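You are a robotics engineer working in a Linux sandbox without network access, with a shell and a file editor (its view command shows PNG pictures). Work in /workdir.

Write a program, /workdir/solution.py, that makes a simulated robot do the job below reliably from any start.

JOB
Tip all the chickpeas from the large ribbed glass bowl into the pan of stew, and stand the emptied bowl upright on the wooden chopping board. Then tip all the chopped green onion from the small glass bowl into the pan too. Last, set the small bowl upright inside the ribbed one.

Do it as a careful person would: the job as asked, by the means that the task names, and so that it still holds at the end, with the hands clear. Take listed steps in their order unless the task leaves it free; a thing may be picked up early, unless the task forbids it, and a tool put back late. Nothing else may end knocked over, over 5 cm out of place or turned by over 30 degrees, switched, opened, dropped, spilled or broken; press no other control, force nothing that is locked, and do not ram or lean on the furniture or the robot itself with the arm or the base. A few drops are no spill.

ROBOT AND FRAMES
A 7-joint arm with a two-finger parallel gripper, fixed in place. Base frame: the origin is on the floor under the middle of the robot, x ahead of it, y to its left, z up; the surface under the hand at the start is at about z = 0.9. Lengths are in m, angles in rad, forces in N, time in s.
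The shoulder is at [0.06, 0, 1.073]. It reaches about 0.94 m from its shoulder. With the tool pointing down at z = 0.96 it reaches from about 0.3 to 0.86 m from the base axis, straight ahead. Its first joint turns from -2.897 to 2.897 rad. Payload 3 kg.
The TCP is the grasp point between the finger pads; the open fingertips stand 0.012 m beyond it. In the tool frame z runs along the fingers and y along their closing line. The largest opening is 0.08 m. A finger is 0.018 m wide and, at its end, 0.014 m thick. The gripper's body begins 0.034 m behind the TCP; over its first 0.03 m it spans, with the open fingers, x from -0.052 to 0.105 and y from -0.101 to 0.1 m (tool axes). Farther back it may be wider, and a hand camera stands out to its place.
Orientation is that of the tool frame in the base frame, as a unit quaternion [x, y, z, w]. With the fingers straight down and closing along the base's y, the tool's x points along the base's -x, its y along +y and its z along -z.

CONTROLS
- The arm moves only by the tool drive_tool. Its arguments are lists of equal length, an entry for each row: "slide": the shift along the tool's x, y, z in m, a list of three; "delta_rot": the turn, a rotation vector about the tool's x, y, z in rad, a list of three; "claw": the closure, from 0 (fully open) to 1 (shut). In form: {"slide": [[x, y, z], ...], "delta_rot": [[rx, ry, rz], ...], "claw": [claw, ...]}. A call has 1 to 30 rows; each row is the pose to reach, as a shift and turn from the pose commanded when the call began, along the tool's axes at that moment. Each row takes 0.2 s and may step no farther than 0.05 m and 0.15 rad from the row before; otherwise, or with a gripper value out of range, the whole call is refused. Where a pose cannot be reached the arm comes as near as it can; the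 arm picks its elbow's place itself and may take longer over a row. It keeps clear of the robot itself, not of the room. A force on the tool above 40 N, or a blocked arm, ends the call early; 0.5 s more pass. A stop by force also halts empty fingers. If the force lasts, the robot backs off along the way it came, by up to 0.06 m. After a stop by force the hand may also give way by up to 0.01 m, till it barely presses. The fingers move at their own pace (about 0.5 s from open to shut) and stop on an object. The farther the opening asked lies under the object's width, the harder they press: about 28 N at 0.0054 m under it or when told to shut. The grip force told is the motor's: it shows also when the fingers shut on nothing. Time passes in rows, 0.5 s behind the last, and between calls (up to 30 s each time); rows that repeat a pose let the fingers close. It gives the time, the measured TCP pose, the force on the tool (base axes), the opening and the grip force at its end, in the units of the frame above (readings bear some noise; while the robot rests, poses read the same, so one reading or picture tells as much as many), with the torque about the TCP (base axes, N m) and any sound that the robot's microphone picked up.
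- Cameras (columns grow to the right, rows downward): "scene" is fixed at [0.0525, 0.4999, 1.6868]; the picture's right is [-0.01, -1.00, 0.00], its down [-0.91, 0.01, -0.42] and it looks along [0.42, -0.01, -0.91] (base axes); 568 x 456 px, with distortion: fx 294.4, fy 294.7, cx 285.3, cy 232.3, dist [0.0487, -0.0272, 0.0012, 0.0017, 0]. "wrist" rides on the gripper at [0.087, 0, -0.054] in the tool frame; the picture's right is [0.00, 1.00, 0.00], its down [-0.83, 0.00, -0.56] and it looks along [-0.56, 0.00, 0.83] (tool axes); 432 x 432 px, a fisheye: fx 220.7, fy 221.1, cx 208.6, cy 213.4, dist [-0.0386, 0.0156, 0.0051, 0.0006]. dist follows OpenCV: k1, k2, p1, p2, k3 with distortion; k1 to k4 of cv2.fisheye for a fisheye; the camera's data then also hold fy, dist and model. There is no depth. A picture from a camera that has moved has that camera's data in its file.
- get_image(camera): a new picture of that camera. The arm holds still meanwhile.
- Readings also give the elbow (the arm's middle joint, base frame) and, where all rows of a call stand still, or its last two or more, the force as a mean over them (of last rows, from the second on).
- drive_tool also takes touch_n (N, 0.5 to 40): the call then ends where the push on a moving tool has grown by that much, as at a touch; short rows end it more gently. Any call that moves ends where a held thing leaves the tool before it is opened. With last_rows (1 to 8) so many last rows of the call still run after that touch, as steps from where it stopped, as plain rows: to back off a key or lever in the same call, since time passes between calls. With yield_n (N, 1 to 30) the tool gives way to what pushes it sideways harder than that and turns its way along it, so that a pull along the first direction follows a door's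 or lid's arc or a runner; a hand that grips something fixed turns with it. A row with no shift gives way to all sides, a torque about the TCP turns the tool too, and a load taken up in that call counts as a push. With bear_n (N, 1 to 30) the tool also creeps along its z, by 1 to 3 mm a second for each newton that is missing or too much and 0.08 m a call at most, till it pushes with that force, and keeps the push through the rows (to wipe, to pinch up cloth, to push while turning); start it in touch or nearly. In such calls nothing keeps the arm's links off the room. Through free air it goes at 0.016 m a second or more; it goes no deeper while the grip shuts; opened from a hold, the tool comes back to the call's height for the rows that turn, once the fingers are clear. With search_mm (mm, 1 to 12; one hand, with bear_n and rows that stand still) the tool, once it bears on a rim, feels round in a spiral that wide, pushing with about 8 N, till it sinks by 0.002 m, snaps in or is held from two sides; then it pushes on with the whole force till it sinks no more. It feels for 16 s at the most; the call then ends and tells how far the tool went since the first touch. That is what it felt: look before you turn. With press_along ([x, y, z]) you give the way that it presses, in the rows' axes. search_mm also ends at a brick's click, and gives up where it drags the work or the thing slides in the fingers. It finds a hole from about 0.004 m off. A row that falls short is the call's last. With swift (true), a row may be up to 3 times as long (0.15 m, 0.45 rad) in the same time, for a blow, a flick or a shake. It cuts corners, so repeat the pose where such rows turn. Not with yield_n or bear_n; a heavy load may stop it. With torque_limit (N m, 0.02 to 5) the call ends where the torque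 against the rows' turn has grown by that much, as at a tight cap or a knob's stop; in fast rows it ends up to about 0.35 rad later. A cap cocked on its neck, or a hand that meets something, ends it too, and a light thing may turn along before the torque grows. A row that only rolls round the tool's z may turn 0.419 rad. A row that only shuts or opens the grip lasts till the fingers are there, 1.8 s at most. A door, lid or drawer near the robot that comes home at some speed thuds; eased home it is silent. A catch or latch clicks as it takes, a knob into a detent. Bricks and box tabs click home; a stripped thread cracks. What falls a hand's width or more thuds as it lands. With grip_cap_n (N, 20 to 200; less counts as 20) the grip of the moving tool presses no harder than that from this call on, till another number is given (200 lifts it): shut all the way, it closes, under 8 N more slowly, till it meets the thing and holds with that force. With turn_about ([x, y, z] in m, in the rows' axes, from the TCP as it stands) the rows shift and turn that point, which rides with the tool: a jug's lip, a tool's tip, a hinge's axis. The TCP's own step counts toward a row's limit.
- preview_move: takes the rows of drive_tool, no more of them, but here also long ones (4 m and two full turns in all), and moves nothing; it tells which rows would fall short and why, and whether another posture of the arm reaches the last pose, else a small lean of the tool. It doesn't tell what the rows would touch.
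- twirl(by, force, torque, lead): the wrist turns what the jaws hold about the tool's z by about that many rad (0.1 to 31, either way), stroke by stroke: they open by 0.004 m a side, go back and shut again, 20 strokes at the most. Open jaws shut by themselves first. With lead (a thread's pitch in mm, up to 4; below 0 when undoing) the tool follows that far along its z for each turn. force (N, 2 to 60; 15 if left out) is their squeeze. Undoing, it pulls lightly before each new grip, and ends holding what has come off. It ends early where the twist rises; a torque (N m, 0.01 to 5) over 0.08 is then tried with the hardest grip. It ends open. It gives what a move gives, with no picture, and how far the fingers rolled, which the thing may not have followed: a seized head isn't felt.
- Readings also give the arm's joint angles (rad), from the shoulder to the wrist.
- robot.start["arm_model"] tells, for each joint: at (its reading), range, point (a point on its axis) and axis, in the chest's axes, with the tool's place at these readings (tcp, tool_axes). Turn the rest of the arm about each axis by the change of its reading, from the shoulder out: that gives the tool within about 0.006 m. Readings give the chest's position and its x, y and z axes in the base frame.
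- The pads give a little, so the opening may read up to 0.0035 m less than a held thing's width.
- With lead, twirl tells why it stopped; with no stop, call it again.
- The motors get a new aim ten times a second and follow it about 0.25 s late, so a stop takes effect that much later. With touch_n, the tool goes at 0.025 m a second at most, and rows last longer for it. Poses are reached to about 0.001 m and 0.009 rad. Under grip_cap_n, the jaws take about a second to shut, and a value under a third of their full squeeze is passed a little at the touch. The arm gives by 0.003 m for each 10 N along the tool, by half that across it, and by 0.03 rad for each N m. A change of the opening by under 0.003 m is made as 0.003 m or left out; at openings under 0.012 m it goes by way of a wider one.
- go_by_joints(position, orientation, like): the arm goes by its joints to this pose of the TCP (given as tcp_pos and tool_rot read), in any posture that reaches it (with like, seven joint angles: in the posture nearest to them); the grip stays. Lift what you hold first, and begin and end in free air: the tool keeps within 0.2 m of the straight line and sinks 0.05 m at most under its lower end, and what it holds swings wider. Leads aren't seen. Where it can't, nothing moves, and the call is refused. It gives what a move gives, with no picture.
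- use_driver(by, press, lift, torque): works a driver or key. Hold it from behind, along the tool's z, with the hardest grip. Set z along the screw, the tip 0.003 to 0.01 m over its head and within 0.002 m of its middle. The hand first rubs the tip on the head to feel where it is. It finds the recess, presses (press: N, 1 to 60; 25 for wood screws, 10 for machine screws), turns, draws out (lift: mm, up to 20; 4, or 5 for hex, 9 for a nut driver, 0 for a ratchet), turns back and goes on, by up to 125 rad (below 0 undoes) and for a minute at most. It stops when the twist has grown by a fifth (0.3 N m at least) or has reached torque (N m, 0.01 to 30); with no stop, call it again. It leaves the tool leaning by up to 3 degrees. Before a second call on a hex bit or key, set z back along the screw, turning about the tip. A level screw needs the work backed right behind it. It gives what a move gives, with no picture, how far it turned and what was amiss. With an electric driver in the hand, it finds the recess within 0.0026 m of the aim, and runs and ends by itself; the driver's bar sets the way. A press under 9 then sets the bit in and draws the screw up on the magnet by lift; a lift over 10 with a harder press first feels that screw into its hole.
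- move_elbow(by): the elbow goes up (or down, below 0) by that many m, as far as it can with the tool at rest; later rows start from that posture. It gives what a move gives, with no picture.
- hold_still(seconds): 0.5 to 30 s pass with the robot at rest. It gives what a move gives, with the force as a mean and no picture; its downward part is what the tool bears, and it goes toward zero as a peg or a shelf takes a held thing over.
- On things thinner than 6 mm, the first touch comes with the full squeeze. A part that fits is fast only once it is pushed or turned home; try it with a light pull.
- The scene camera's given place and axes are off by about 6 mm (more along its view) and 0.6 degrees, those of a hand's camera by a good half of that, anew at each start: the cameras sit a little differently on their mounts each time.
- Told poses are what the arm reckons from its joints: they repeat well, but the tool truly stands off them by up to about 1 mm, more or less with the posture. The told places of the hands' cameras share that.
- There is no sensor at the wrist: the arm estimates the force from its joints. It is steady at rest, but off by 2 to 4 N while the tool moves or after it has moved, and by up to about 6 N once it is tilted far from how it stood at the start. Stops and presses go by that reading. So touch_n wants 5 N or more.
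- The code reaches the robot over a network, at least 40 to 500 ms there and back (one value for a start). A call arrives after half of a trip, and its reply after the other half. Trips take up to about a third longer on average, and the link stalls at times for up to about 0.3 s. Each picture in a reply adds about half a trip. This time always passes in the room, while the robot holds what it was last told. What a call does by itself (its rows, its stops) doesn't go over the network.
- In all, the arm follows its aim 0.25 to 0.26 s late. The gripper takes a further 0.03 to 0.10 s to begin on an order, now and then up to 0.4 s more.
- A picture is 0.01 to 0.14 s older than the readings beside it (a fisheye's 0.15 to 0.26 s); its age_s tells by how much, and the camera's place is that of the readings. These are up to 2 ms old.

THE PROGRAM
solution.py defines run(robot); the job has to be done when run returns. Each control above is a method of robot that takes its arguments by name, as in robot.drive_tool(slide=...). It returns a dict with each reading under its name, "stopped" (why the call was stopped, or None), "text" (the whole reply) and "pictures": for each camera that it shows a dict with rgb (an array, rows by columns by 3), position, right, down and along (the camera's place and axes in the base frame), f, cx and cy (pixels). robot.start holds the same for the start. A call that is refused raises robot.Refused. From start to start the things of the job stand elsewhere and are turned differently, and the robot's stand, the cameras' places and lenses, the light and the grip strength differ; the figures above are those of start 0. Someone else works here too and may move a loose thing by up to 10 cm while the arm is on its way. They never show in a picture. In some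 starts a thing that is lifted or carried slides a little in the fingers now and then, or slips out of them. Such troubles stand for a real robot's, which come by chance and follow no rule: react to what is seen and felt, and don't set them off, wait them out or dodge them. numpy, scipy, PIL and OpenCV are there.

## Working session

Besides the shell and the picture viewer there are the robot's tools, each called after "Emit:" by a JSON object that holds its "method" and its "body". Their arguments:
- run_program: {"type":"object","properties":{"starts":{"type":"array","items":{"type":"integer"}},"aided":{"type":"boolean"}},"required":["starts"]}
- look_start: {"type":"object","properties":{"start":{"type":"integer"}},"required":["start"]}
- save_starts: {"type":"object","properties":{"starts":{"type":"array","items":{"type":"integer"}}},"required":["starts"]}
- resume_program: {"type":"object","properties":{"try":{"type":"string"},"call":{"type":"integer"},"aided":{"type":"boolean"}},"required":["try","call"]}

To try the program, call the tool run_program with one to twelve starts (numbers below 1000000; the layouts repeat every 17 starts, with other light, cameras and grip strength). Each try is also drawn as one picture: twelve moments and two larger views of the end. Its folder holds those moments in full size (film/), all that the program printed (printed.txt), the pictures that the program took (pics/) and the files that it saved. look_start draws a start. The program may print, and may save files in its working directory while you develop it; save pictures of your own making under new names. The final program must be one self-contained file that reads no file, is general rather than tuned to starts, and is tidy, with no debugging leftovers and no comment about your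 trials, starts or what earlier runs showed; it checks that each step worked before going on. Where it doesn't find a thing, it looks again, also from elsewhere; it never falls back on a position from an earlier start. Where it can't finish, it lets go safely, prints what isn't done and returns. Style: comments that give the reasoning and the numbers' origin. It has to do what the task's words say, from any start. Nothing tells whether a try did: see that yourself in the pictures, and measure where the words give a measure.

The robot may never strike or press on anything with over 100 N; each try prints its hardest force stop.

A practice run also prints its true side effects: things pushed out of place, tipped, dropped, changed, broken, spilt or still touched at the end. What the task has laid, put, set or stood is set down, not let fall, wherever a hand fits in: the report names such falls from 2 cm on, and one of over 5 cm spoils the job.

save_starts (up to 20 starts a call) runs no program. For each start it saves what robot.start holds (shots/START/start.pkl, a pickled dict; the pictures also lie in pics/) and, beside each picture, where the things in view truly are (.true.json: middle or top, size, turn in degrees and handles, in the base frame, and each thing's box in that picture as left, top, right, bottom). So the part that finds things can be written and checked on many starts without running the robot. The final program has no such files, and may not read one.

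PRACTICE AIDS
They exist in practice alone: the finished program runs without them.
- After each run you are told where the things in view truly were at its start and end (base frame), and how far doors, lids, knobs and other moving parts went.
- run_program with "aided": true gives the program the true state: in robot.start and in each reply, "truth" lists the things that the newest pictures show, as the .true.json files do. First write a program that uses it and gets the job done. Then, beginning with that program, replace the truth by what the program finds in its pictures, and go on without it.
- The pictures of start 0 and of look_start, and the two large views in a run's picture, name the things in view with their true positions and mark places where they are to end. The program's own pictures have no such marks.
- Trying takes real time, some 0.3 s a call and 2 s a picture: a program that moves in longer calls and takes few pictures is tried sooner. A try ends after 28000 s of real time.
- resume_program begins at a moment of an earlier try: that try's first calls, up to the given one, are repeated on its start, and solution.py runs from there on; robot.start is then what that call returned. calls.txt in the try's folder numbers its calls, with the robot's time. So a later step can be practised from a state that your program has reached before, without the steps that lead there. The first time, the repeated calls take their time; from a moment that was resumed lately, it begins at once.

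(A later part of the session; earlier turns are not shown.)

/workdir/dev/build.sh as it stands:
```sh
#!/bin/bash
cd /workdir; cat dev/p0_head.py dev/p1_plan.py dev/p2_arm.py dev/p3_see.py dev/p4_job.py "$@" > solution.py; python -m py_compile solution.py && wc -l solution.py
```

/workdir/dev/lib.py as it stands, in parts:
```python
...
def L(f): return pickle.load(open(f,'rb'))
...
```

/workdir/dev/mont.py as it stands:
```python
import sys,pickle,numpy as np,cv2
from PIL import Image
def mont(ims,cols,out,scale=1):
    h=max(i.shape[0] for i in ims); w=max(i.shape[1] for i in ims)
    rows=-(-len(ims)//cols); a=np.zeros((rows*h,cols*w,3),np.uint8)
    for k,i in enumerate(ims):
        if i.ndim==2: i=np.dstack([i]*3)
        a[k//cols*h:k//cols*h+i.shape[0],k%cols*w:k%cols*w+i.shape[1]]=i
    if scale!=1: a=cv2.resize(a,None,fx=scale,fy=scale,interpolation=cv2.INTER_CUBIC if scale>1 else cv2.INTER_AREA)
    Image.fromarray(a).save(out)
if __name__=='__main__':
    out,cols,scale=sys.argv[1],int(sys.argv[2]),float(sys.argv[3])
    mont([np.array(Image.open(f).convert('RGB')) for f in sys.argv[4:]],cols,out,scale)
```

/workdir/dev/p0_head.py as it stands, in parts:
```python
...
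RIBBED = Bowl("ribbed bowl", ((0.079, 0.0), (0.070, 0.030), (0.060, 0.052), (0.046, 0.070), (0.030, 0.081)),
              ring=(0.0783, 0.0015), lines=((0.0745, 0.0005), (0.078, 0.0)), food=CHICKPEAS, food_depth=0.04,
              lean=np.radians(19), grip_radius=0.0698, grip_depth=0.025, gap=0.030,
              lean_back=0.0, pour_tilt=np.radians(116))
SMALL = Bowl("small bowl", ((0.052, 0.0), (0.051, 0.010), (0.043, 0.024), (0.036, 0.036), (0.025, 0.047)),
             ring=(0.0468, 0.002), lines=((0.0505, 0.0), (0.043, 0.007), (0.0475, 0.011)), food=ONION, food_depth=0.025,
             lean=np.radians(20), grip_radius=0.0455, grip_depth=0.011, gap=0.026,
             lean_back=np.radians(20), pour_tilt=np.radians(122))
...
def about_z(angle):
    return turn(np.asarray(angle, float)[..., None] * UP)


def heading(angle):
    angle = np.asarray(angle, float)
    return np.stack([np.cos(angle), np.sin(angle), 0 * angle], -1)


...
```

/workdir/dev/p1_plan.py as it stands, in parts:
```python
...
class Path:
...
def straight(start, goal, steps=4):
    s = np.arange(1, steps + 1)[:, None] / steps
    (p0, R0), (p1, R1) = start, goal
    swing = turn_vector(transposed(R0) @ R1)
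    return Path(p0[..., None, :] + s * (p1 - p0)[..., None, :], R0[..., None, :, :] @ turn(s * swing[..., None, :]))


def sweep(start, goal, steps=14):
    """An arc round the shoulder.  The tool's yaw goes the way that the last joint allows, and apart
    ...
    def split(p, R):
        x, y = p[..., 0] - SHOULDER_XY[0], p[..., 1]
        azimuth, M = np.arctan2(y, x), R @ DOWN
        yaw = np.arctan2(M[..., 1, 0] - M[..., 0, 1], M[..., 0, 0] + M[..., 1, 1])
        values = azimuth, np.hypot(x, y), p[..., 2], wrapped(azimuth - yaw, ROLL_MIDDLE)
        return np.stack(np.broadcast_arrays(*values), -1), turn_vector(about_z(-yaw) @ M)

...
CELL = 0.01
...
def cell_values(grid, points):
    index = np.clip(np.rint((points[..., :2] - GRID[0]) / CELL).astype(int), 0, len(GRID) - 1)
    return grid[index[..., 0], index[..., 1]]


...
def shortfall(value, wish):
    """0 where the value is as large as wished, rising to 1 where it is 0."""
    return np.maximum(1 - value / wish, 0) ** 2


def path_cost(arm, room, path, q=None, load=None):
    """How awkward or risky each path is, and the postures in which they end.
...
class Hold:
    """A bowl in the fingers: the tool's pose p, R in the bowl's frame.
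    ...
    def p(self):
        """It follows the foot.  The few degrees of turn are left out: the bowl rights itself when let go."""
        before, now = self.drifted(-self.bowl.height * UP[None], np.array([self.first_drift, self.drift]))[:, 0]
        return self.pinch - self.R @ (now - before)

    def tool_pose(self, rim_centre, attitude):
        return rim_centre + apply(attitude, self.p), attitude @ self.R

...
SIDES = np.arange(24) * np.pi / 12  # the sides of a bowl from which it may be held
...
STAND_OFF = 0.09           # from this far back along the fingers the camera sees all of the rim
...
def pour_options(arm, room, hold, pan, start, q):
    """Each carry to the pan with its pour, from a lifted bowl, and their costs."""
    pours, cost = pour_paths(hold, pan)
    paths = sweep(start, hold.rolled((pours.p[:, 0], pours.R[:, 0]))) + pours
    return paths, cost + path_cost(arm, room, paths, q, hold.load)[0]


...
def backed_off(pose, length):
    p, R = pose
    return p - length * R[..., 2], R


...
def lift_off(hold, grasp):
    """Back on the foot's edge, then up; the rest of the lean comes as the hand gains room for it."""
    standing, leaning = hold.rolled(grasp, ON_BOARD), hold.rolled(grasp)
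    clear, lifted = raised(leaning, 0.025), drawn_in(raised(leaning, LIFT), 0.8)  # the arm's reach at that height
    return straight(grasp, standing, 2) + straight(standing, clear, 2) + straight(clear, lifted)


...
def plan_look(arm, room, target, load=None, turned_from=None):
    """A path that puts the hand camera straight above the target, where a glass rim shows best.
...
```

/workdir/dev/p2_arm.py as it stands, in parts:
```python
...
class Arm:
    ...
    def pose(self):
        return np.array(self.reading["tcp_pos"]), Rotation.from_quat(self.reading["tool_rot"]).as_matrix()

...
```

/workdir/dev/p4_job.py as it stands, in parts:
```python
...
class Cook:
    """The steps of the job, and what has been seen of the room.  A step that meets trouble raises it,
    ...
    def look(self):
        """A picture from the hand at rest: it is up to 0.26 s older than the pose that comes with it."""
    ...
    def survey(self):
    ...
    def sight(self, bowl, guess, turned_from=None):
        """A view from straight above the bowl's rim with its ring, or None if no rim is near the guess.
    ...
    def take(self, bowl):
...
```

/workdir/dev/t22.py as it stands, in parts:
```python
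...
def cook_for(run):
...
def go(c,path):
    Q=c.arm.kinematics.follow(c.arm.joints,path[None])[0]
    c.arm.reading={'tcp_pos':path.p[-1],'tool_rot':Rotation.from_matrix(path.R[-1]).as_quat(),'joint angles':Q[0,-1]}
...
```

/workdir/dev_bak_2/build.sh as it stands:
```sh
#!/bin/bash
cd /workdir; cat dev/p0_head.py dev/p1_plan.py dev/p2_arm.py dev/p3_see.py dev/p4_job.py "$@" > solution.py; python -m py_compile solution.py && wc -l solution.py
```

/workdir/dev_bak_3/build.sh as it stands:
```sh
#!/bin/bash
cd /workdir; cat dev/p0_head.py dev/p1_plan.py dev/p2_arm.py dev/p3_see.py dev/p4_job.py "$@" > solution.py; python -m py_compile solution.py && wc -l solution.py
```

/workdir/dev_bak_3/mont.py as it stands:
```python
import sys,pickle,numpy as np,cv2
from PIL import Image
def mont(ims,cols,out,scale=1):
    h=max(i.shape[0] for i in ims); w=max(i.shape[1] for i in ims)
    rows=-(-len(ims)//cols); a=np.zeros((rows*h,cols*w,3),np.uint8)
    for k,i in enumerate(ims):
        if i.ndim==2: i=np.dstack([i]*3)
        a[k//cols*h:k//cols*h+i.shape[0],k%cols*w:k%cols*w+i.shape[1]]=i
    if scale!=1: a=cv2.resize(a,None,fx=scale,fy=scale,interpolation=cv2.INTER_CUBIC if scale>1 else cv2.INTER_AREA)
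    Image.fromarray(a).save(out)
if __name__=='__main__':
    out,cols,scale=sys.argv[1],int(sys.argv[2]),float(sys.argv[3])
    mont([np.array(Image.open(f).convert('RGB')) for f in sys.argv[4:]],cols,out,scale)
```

View /tmp/m48.png

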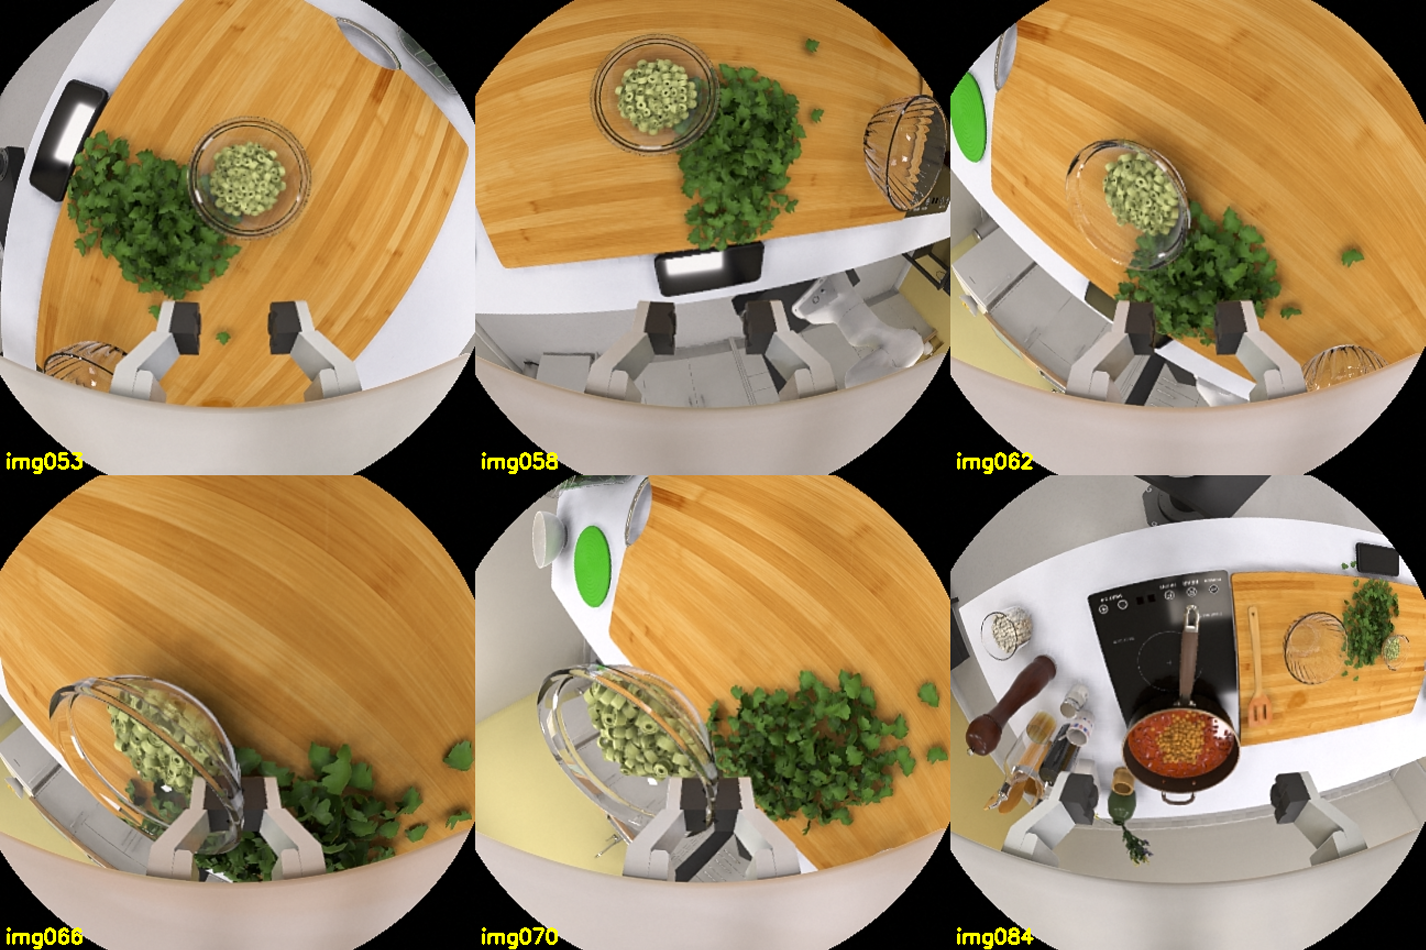

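```bash
cd /workdir; cat > dev/t40.py <<'E'
import sys,glob,cv2,numpy as np
for d in sorted(sum([glob.glob(g) for g in sys.argv[1:]],[])):
    fs=sorted(glob.glob(d+'/film/*'))
    if len(fs)<12: continue
    ms=[]
    for f in fs:
        im=np.log(cv2.imread(f)[...,::-1].astype(float)+8)
        ms.append((im[...,0]-im[...,1]<-.2)&(im[...,1]-im[...,2]>.45))
    a=ms[0]|ms[1]|ms[2]; b=ms[-1]
    new=(b&~cv2.dilate(a.astype(np.uint8),np.ones((3,3))).astype(bool)).sum()
    print(d.split('/')[-1],a.sum(),b.sum(),'new',new,'<<<' if new>60 else '')
E
python dev/t40.py 'runs/03[5-9]*' 'runs/04*'; cat dev/t22.py
```

```text
035_start39 2987 2892 new 37 
036_start20 605 2853 new 2188 <<<
037_start39 2756 2923 new 119 <<<
038_start20 605 2855 new 2191 <<<
039_start39 2756 2897 new 116 <<<
040_start39 2756 2886 new 119 <<<
041_start20 605 1995 new 1359 <<<
042_start20 2601 3125 new 860 <<<
042_start31 3634 3892 new 455 <<<
042_start39 2543 2925 new 418 <<<
042_start45 3750 4299 new 728 <<<
042_start46 4543 4972 new 562 <<<
042_start47 3394 3302 new 325 <<<
043_start48 2895 3578 new 977 <<<
043_start49 4442 4809 new 506 <<<
043_start50 4943 5096 new 576 <<<
043_start51 818 860 new 114 <<<
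043_start52 2320 2350 new 248 <<<
043_start53 1246 1204 new 80 <<<
043_start54 3807 4646 new 1189 <<<
043_start55 1356 1307 new 99 <<<
exec(open('dev/lib.py').read()); exec(open('dev/p4_job.py').read())
# planning feasibility with moved things
LB=[]
def cook_for(run):
    s=int(run.split('start')[1]); st=L(f'shots/{s}/start.pkl')
    class Rb:
        start=st; Refused=Exception
        def preview_move(s,**k): return {'text':'ok'}
    c=Cook(Rb()); ds=[L(f) for f in sorted(glob.glob(f'runs/{run}/img*.pkl'))[:5]]; ds=[d for d in ds if d['reading']['tcp_pos'][2]>1.34]
    vs=[view_of(d) for d in ds]
    def search(g,e,w):
        for v in vs:
            p,q=g(v)
            if q>e: return v,p
    c.search=search; c.survey(); W=truth0(s)
    c.places={RIBBED:W['ribbed bowl'].copy(),SMALL:W['small bowl'].copy()}
    return c,ds[-1]['reading']
def go(c,path):
    Q=c.arm.kinematics.follow(c.arm.joints,path[None])[0]
    c.arm.reading={'tcp_pos':path.p[-1],'tool_rot':Rotation.from_matrix(path.R[-1]).as_quat(),'joint angles':Q[0,-1]}
def job(c,r0,bowl):
    c.arm.reading=r0; c.hold=None; t=c.places[bowl]
    go(c,plan_look(c.arm,c.room(),t)); go(c,plan_look(c.arm,c.room(),t,None,c.arm.pose[1]))
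    hold,g=plan_grasp(c.arm,c.room(bowl),bowl,t,c.pan)
    go(c,sweep(c.arm.pose,backed_off(g,STAND_OFF))); go(c,straight(c.arm.pose,g)); go(c,lift_off(hold,g)); c.hold=hold; LB.extend([int(hold.lean_back>0)] if bowl is SMALL else [])
    carry,tip=plan_pour(c.arm,c.room(),hold,c.pan); go(c,carry); go(c,tip); go(c,tip[::-1])
    if bowl is RIBBED:
        c.move=lambda p,*a:go(c,p); c.lower=lambda *a:True; c.arm.go_straight=lambda *a,**k:True; c.release=lambda b:None; c.put_down(); c.hold=None
        moved=distance(c.places[bowl],t); go(c,plan_look(c.arm,c.room(),c.places[bowl])); return moved
    A=about_z(SIDES)@turn([0,-NEST_TILT,0]); feet=at_height(c.places[RIBBED],NEST_Z)-0.02*heading(SIDES)+SMALL.outline[-1][0]*A[...,0]
    plan_set_down(c.arm,c.room(RIBBED),hold,feet,A,False); return 0
for run in sys.argv[1:]:
    c,r0=cook_for(run); P0=dict(c.places); pan0=c.pan.copy(); inner=ndimage.distance_transform_edt(c.board)*CELL; out=[]; n=0
    for what in ('none',RIBBED,SMALL):
        for a in ([0] if what=='none' else np.arange(8)*np.pi/4):
            c.places=dict(P0)
            if what!='none':
                t=P0[what]+.1*heading(a)
                if cell_values(inner,t)<.035 or cell_values(c.herbs,t): continue
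                c.places[what]=t
            n+=1; tag=f"{'none' if what=='none' else what.name[:3]}{np.degrees(a):.0f}"+('' if what=='none' else '@%.2f'%distance(at_height(t,0),SHOULDER_XY))
            try:
                if what is not SMALL:
                    m=job(c,r0,RIBBED)
                    if what=='none' : out.append('putdown shift %.3f'%m)
                job(c,r0,SMALL)
            except Trouble as e: out.append(f'{tag}: {str(e)[24:]}')
    print(run,n,out,''.join(map(str,LB)),flush=True); LB.clear()
```

```bash
cd /workdir; cat > dev/ba.py <<'E'
import sys,glob,cv2,numpy as np
# before/after montage of the film
T=[]
for d in sorted(sum([glob.glob(g) for g in sys.argv[2:]],[])):
    fs=sorted(glob.glob(d+'/film/*')); a,b=[cv2.imread(f)[100:,72:568] for f in (fs[0],fs[-1])]
    t=np.hstack([a,b]); cv2.putText(t,d.split('/')[-1],(5,20),0,.7,(0,255,255),2); T.append(cv2.resize(t,None,fx=.8,fy=.8,interpolation=cv2.INTER_AREA))
if len(T)%2: T.append(T[0]*0)
cv2.imwrite(sys.argv[1],np.vstack([np.hstack(T[i:i+2]) for i in range(0,len(T),2)]))
E
python dev/ba.py /tmp/ba.png 'runs/042*' 'runs/043*'
```

```text
(no output)
```

View /tmp/ba.png

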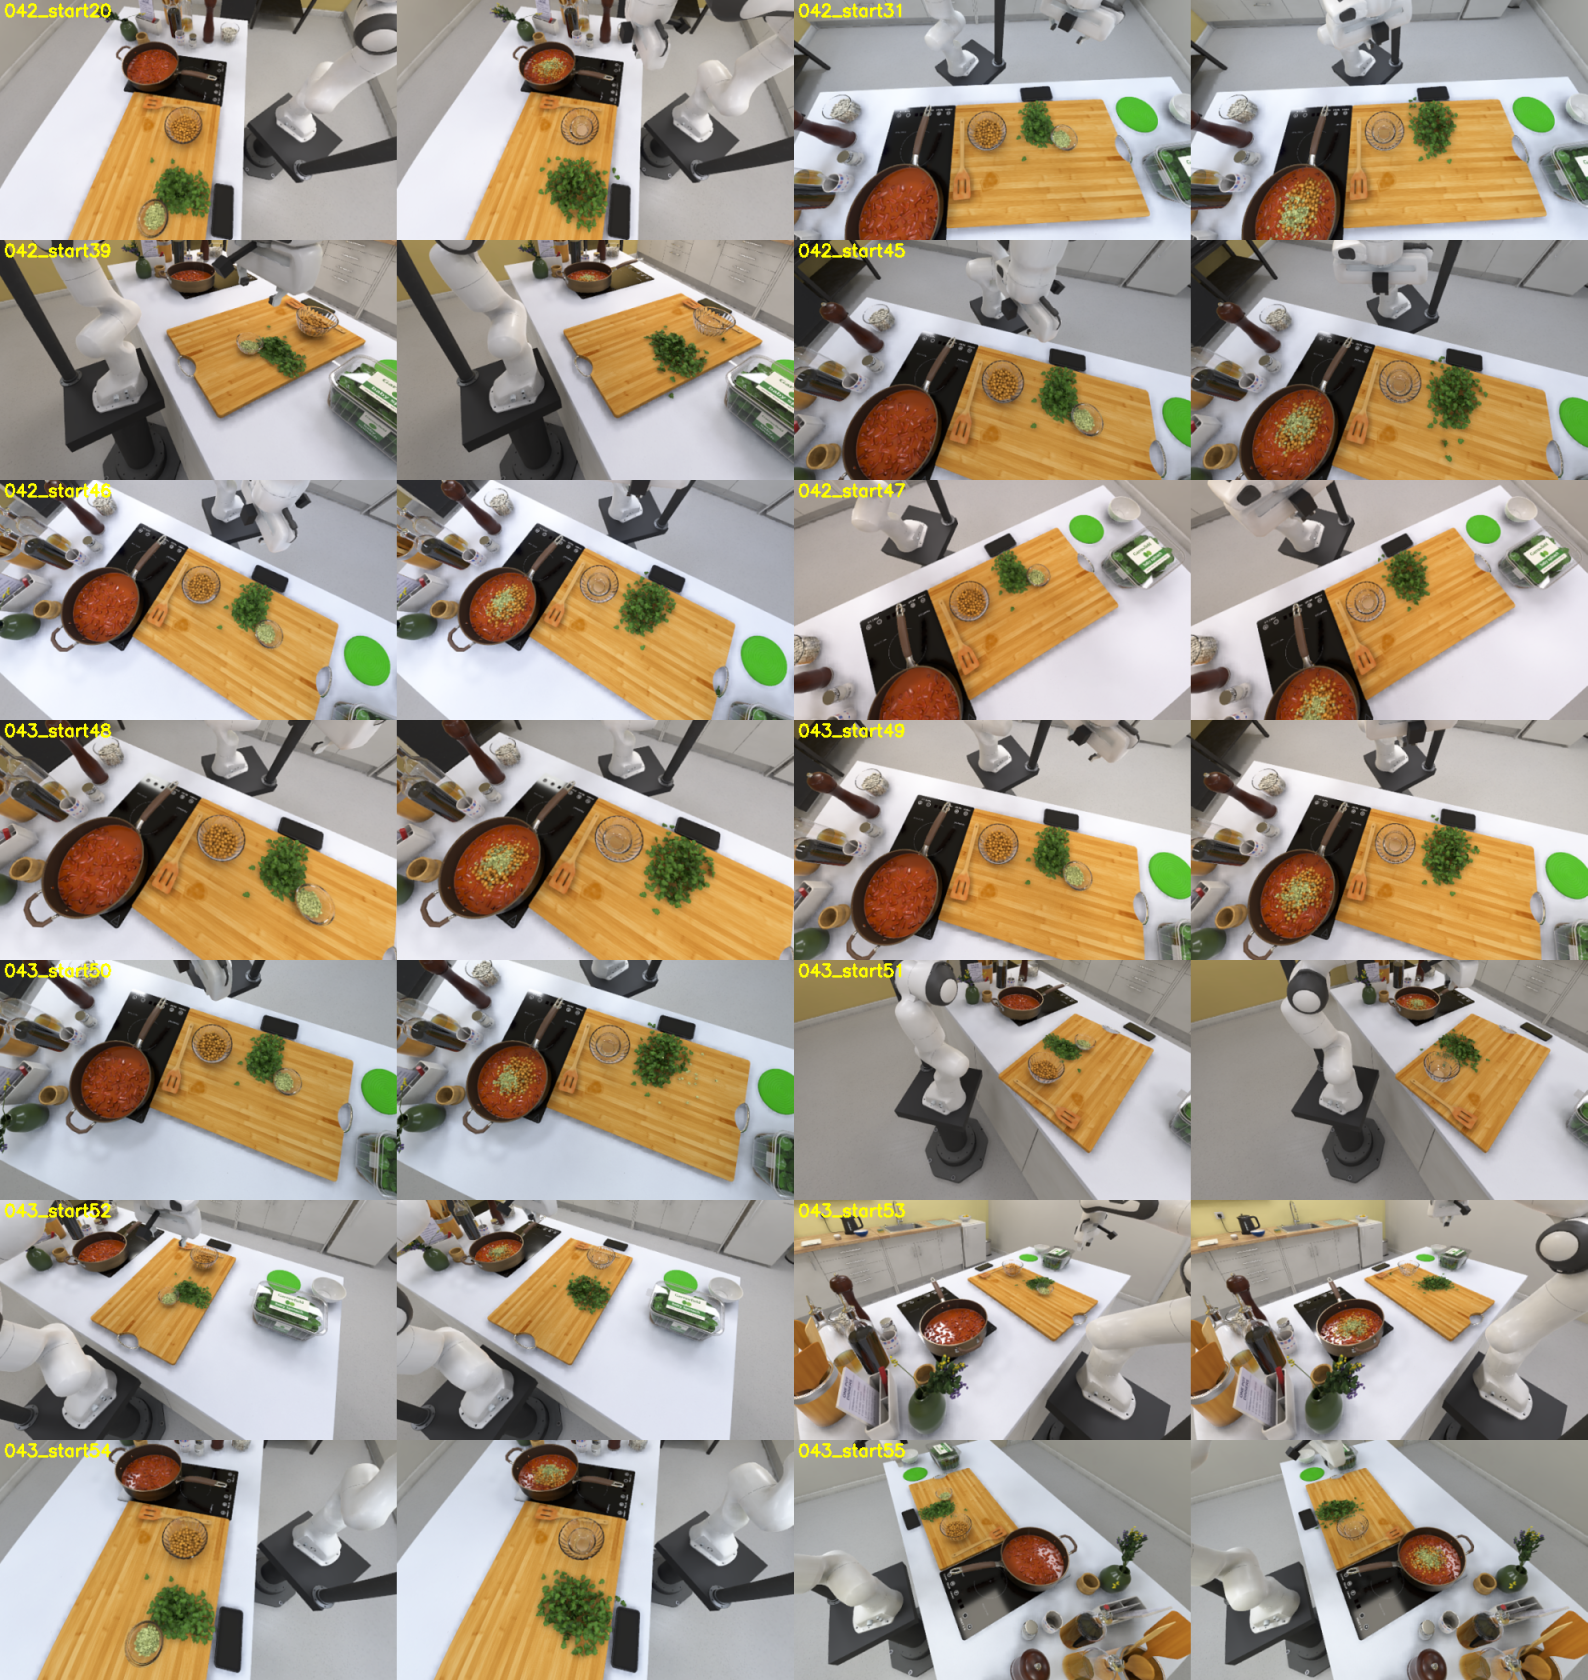

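```bash
cd /workdir; cat > dev/t41.py <<'E'
exec(open('dev/lib.py').read())
ims=[]
for run in sys.argv[1:]:
    fs=sorted(glob.glob(f'runs/{run}/img*.pkl')); ds=[L(f) for f in fs]
    # the look after the small bowl's first pinch: lowest tcp with shut jaws
    k=[i for i,d in enumerate(ds) if d['reading']['opening']<.009 and d['reading']['tcp_pos'][2]<.968][0]
    for j in (k-2,k-1,k,k+1):
        im=ds[j]['pictures']['wrist']['rgb'].copy(); cv2.putText(im,run[4:]+' '+fs[j][-7:-4],(5,425),0,.6,(255,255,0),2); ims.append(im)
mont(ims,4,'/tmp/t41.png',.8)
E
python dev/t41.py 042_start39 042_start45 043_start52 043_start54 043_start51
```

```text
(no output)
```

View /tmp/t41.png

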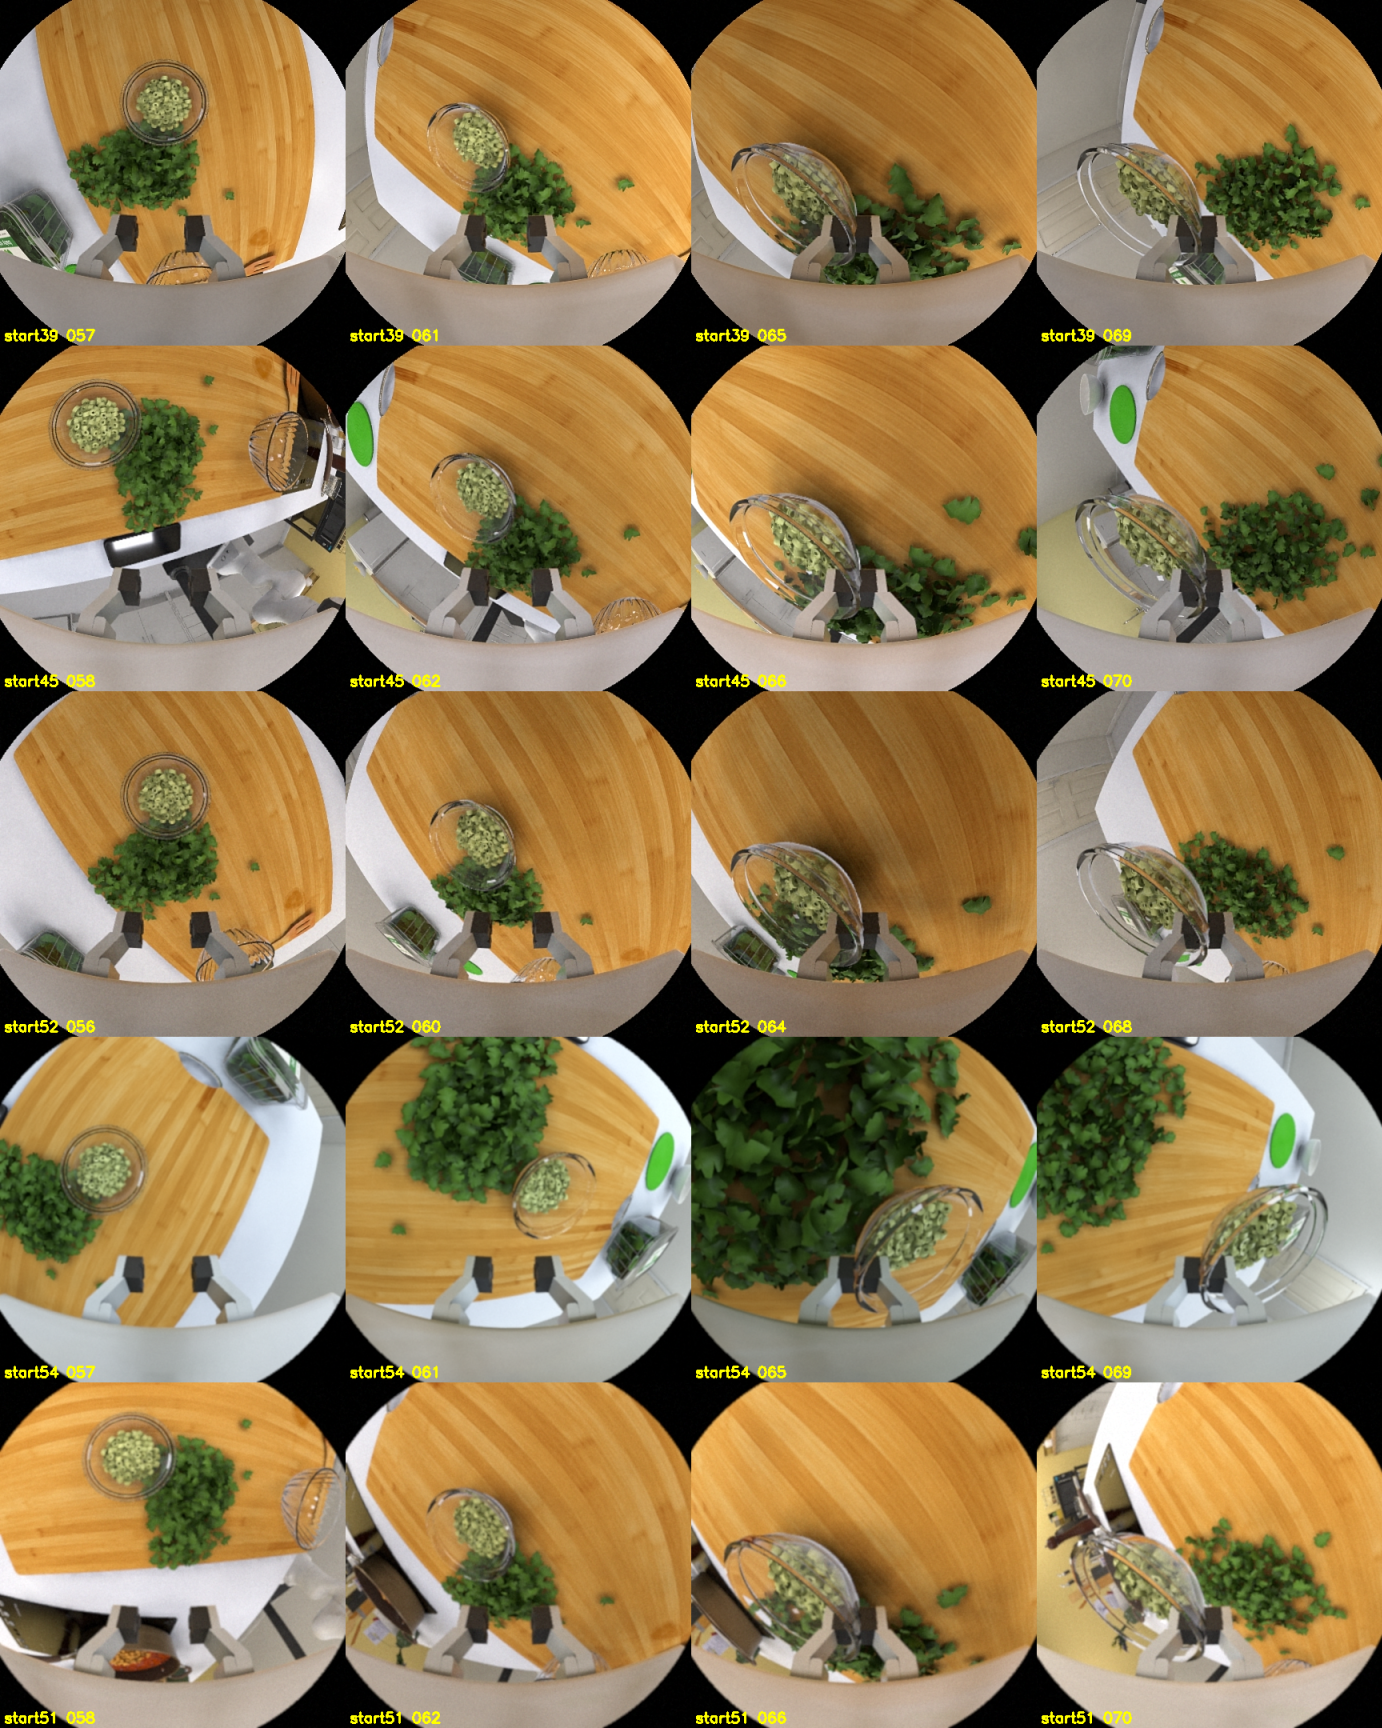

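```bash
cd /workdir; cat > dev/t42.py <<'E'
exec(open('dev/t22.py').read().split('for run in sys.argv')[0])
for run in sys.argv[1:]:
    c,r0=cook_for(run); bowl=SMALL
    c.arm.reading=r0; t=c.places[bowl]
    go(c,plan_look(c.arm,c.room(),t)); go(c,plan_look(c.arm,c.room(),t,None,c.arm.pose[1]))
    room=c.room(bowl); D=ndimage.distance_transform_edt(~c.herbs)*CELL
    print(run); print('  herb d',' '.join('%4.0f'%x for x in 1e3*cell_values(D,t+.065*heading(SIDES))))
    for hand in (1,-1):
        hold=Hold(bowl,hand,bowl.lean_back); grasp=hold.tool_pose(t,about_z(SIDES)); above=backed_off(grasp,STAND_OFF)
        path=sweep(c.arm.pose,above)+straight(above,grasp)+lift_off(hold,grasp); cost,q=path_cost(c.arm,room,path); b=np.argmin(cost)
        pc=pour_options(c.arm,room,hold,c.pan,path[b].end,q[b])[1].min()
        print('  hand %2d'%hand,' '.join('%4.0f'%x if x<999 else '   -' for x in cost+pc))
E
ls runs | grep -E '^0(3|4)' | tr '\n' ' '; ls shots | tr '\n' ' '; ls -d runs/*_start{0..16} 2>/dev/null | while read d; do [ -f $d/img007.pkl ] && echo $d; done | tr '\n' ' '
```

```text
030_start39 031_start20 032_start39 033_start33 033_start39 033_start41 033_start42 033_start43 033_start44 034_start20 035_start39 036_start20 037_start39 038_start20 039_start39 040_start39 041_start20 042_start20 042_start31 042_start39 042_start45 042_start46 042_start47 043_start48 043_start49 043_start50 043_start51 043_start52 043_start53 043_start54 043_start55 0 1 10 11 12 13 14 15 16 17 18 19 2 20 21 22 23 24 25 26 27 28 29 3 30 31 32 33 34 35 36 4 5 6 7 8 9 runs/013_start2 runs/013_start7 runs/014_start11 runs/014_start12 runs/014_start14 runs/014_start15 runs/014_start16 runs/014_start7 
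```

```bash
cd /workdir; sed -i "s|st=L(f'shots/{s}/start.pkl')|st=L(f'shots/{s if s<37 else s%17+17}/start.pkl')|; s|W=truth0(s)|W={k:np.array(v) for k,v in first_truth(run).items()}|" dev/t22.py
python - <<'E'
s=open('/workdir/dev/t22.py').read()
s=s.replace("def cook_for(run):","""def first_truth(run):
    out={}
    for f in sorted(glob.glob(f'runs/{run}/img*.pkl'))[:3]:
        for x in L(f).get('truth',[]):
            if 'glass bowl' in x['name'] and 'centre' in x: out.setdefault(x['name'].split()[0]+' bowl',[*x['centre'][:2],1.003 if 'ribbed' in x['name'] else .969])
    return out
def cook_for(run):""")
open('/workdir/dev/t22.py','w').write(s)
E
python dev/t42.py 042_start{20,31,39,45,46,47} 043_start{48,49,50,51,52,53,54,55} 033_start{41,42,43,44} 2>&1
```

```text
042_start20
  herb d   45   61   81   90  100  112  117  121  117  112  108   99   86   78   57   42   28   10   10    0    0    0   14   32
  hand  1    -    -    -    -    -    -    -    -    -    -    -    -    -   21   14   12    -    -    -    -    -    -   12    -
  hand -1    -    -    -    -    -    -    -    -    -    -    -    -    -    -    -    -    -    -    -    -    -    -    -    -
042_start31
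  herb d   50   63   82   91  100  110  114  117  114  108  103   92   78   72   50   36   22   10    0    0    0   10   20   36
  hand  1   11    -    -    -    -    -    -    -    -    -    -    -   23   18   15   10    -    -    -    -    -    -   10    9
  hand -1    -    -    -    -    -    -    -    -    -    -    -    -   38   34   31   29    -    -    -    -    -    -    -    -
042_start39
  herb d    0    0   14   28   50   64   72   89  108  106  108  112  104  100   89   73   61   41   20   14    0    0    0    0
  hand  1   13   13   12   12   12   12   12   12   13   14    -   19   17   15   13    -    -    -    -    -    -    -    -    -
  hand -1   14   14   13   13   13   13   13   14    -    -    -   19   16   14   13   13   18   21   25    -    -    -    -    -
042_start45
  herb d   45   61   81   90  100  112  117  121  117  112  108   99   86   78   57   42   28   10   10    0    0    0   14   32
  hand  1   11    -    -    -    -    -    -    -    -    -    -    -   23   18   15   10    -    -    -    -    -    -   10    9
  hand -1    -    -    -    -    -    -    -    -    -    -    -    -   38   33   30   28    -    -    -    -    -    -    -    -
042_start46
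  herb d   54   73   91  100  110  122  126  130  126  121  117  106   92   86   64   50   36   20   10    0    0   10   22   45
  hand  1    -    -    -    -    -    -    -    -    -    -    -    -    -    -    -    -    -    -    -    -    -    -    -    -
  hand -1    -    -    -    -    -    -    -    -    -    -    -    -    -    -    -    -    -    -    -    -    -    -   11   10
042_start47
  herb d   54   73   81   90  110  112  114  121  126  112  108  106   92   78   64   42   28   20    0    0    0    0   22   36
  hand  1    -    -    -    -    -    -    -    -    -    -    -    -    -   16   12   11    -    -    -    -    -    -   11   10
  hand -1    -    -    -    -    -    -    -    -    -    -    -    -    -    -    -    -    -    -    -    -    -    -    -    -
043_start48
  herb d   50   67   85   92  100  110  114  117  114  108  103   92   78   72   50   36   22   10    0    0    0   10   20   40
  hand  1   11    -    -    -    -    -    -    -    -    -    -    -   10   10   10   11    -    -    -    -    -    -   10   10
  hand -1    -    -    -    -    -    -    -    -    -    -    -    -   24   23   24   27    -    -    -    -    -    -    -    -
043_start49
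  herb d   50   67   73   81  100  100  102  108  114   98   94   92   78   67   54   36   22   10    0    0    0    0   22   36
  hand  1    -    -    -    -    -    -    -    -    -    -    -    -    -   15   12   11    -    -    -    -    -    -   11   10
  hand -1    -    -    -    -    -    -    -    -    -    -    -    -    -    -    -    -    -    -    -    -    -    -    -    -
043_start50
  herb d   50   67   85   92  100  110  114  117  114  108  103   92   78   72   50   36   22   10    0    0    0   10   20   40
  hand  1   11    -    -    -    -    -    -    -    -    -    -    -   10   10   10   10    -    -    -    -    -    -   10    9
  hand -1    -    -    -    -    -    -    -    -    -    -    -    -   24   24   24   27    -    -    -    -    -    -   31    -
043_start51
  herb d  121  114  121  117  106  106   94   89   71   57   42   22   14    0    0    0   10   30   40   60   70   90  100  104
  hand  1    -    -    -    -    -    -    -    -    7    7    7    -    -    -    -    -    -    8    7    7    8    -    -    -
  hand -1    -    -    -    -    -    -    -    -   16   17   17    -    -    -    -    -    -   18   18   19    -    -    -    -
043_start52
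  herb d    0    0   14   28   42   64   81   89  104  106  108  108  102  100   85   73   61   40   30   10   10    0    0    0
  hand  1    7    7    7    6    6    6    6    7    9   13    -    -    -    -   11    9   13    -    -    -    -    -    -    -
  hand -1    9    9    9    9    9    9    9    9   11    -    -    -    -   15   12   11   14   17    -    -    -    -    -    -
043_start53
  herb d    0    0   14   28   50   64   72   89  108  106  108  112  104  100   89   73   61   41   20   14    0    0    0    0
  hand  1    7    7    7    6    6    6    7    8   10   12    -    -   13   10    8    -    -    -    -    -    -    -    -    -
  hand -1    8    8    8    8    8    8    8    9    -    -    -    -   12   10    8    9   13   16    -    -    -    -    -    -
043_start54
  herb d   54   71   91  100  110  122  126  130  126  121  117  106   92   86   64   50   36   20   10    0   10   10   22   41
  hand  1    -    -    -    -    -    -    -    -    -    -    -    -    -   20   12   11    -    -    -    -    -    -   10    -
  hand -1    -    -    -    -    -    -    -    -    -    -    -    -    -    -    -    -    -    -    -    -    -    -    -    -
043_start55
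  herb d   94  103  114  113  114  112  104  102   90   80   70   50   40   20   10    0    0    0    0   20   28   42   64   78
  hand  1    -    -    -    -    -    -    -   10    9    9    9    9    9    -    -    -    -    -    -   13   13   15    -    -
  hand -1    -    -    -    -    -    -    -    9    8    8    8    9   14    -    -    -    -    -    -    9    8    8    8    8
033_start41
  herb d   86   92  100  103  108  112  104  102   90   80   70   50   40   20   10    0    0    0    0   20   40   50   63   76
  hand  1    -    -    -    -    -    -    -    -    9    9    9    9    9    -    -    -    -    -    -   10   10   11   13    -
  hand -1    -    -    -    -    -    -    -    -    8    8    8    8   11    -    -    -    -    -    -    9    8    8    8    -
033_start42
  herb d   58   76   82   91  110  112  114  121  126  112  108  106   92   78   64   42   28   14    0    0    0   10   28   42
  hand  1    -    -    -    -    -    -    -    -    -    -    -    -    -    -    -    -    -    -    -    -    -    -    -    -
  hand -1    -    -    -    -    -    -    -    -    -    -    -    -    -    -    -    -    -    -    -    -    -    -    9    9
033_start43
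  herb d   54   73   91  100  110  122  126  130  126  121  117  106   92   86   64   50   36   20   10    0    0   10   22   45
  hand  1    -    -    -    -    -    -    -    -    -    -    -    -    -    -    -    -    -    -    -    -    -    -    -    -
  hand -1    -    -    -    -    -    -    -    -    -    -    -    -    -    -    -    -    -    -    -    -    -    -   11   10
033_start44
  herb d   58   76   82   91  110  112  114  121  130  120  117  114   99   86   72   50   36   22    0   10    0   10   28   41
  hand  1    -    -    -    -    -    -    -    -    -    -    -    -    -   16   12   11    -    -    -    -    -    -   11   10
  hand -1    -    -    -    -    -    -    -    -    -    -    -    -    -    -    -    -    -    -    -    -    -    -    -    -
```

```bash
cd /workdir; cat > /tmp/exp.py <<'E'

_pc=path_cost
_C=[None]
def path_cost(arm, room, path, q=None, load=None):
    cost,qq=_pc(arm,room,path,q,load)
    if _C[0] is not None and q is None and load is None and len(path.p)==24:
        D=ndimage.distance_transform_edt(~_C[0].herbs)*CELL
        cost=cost+30*shortfall(cell_values(D,path.p[:,17]),0.10)
    return cost,qq
def run(robot):
    c=Cook(robot); c.survey(); _C[0]=c
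    c.take(SMALL); c.look(); _C[0]=None; c.sight(RIBBED,c.places[RIBBED])
E
dev/build.sh /tmp/exp.py dev/spy.py
```

```text
1237 solution.py
```

Emit:
{"method": "run_program", "body": {"starts": [52,55], "aided": true}}

```text
start 52: the program ran to its end; ended at 47 s after 30 calls; force stops 0; side effects: onion bowl is still touched; picture: runs/044_start52/film.png
truly, at the start (base frame, m): ribbed glass bowl middle [0.81, -0.121, 0.963], turned 11.0 degrees; saute pan middle [0.68, 0.445, 0.966], turned -11.0 degrees; bamboo chopping board middle [0.585, -0.048, 0.911], turned 1.0 degrees; small glass bowl middle [0.493, -0.095, 0.946], turned 1.0 degrees
truly, at the end (base frame, m): ribbed glass bowl middle [0.81, -0.121, 0.963], turned 11.0 degrees; saute pan middle [0.68, 0.445, 0.966], turned -11.0 degrees; bamboo chopping board middle [0.585, -0.048, 0.911], turned 1.0 degrees; small glass bowl middle [0.819, -0.06, 1.095], turned 106.0 degrees; chickpea bowl top [0.81, -0.121, 0.928], turned 11.0 degrees; slotted wooden spatula middle [0.916, -0.044, 0.929], turned 94.0 degrees; phone middle [1.052, -0.108, 0.905], turned 92.0 degrees

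start 55: the program ran to its end; ended at 43 s after 30 calls; force stops 0; side effects: onion bowl is still touched; picture: runs/044_start55/film.png
truly, at the start (base frame, m): ribbed glass bowl middle [0.5, 0.102, 0.963], turned -80.0 degrees; saute pan middle [0.67, -0.195, 0.966], turned 169.0 degrees; bamboo chopping board middle [0.578, 0.325, 0.911], turned -90.0 degrees; small glass bowl middle [0.534, 0.418, 0.946], turned -90.0 degrees; chickpea bowl top [0.5, 0.102, 0.928], turned -80.0 degrees
truly, at the end (base frame, m): ribbed glass bowl middle [0.5, 0.102, 0.963], turned -80.0 degrees; saute pan middle [0.67, -0.195, 0.966], turned 169.0 degrees; bamboo chopping board middle [0.578, 0.325, 0.911], turned -90.0 degrees; small glass bowl middle [0.539, 0.05, 1.092], turned -140.0 degrees; chickpea bowl top [0.5, 0.102, 0.928], turned -80.0 degrees; slotted wooden spatula middle [0.574, -0.006, 0.929], turned 3.0 degrees; hob power key middle [0.382, -0.086, 0.904], slid to -0.0 (shut 0.0, open 0.002); rear zone key middle [0.382, -0.132, 0.904], slid to -0.0 (shut 0.0, open 0.002); front zone key middle [0.382, -0.178, 0.904], slid to -0.0 (shut 0.0, open 0.002); phone middle [0.298, 0.358, 0.905], turned -88.0 degrees
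truly, parts that move: pepper mill head turns from 0 (shut) to 360 (open) degrees: -0 at the start, -0 to -0 on the way, -0 at the end; hob power key slides from 0 (shut) to 2 (open) mm: -0 at the start, -0 to -0 on the way, -0 at the end; rear zone key slides from 0 (shut) to 2 (open) mm: -0 at the start, -0 to -0 on the way, -0 at the end; front zone key slides from 0 (shut) to 2 (open) mm: -0 at the start, -0 to -0 on the way, -0 at the end
  # 23 34.6 SLID small  [1. 0. 5.] tilt 20 z 0.974 open 0.0034
```

```bash
cd /workdir; python dev/t41.py 044_start52 044_start55
```

```text
(no output)
```

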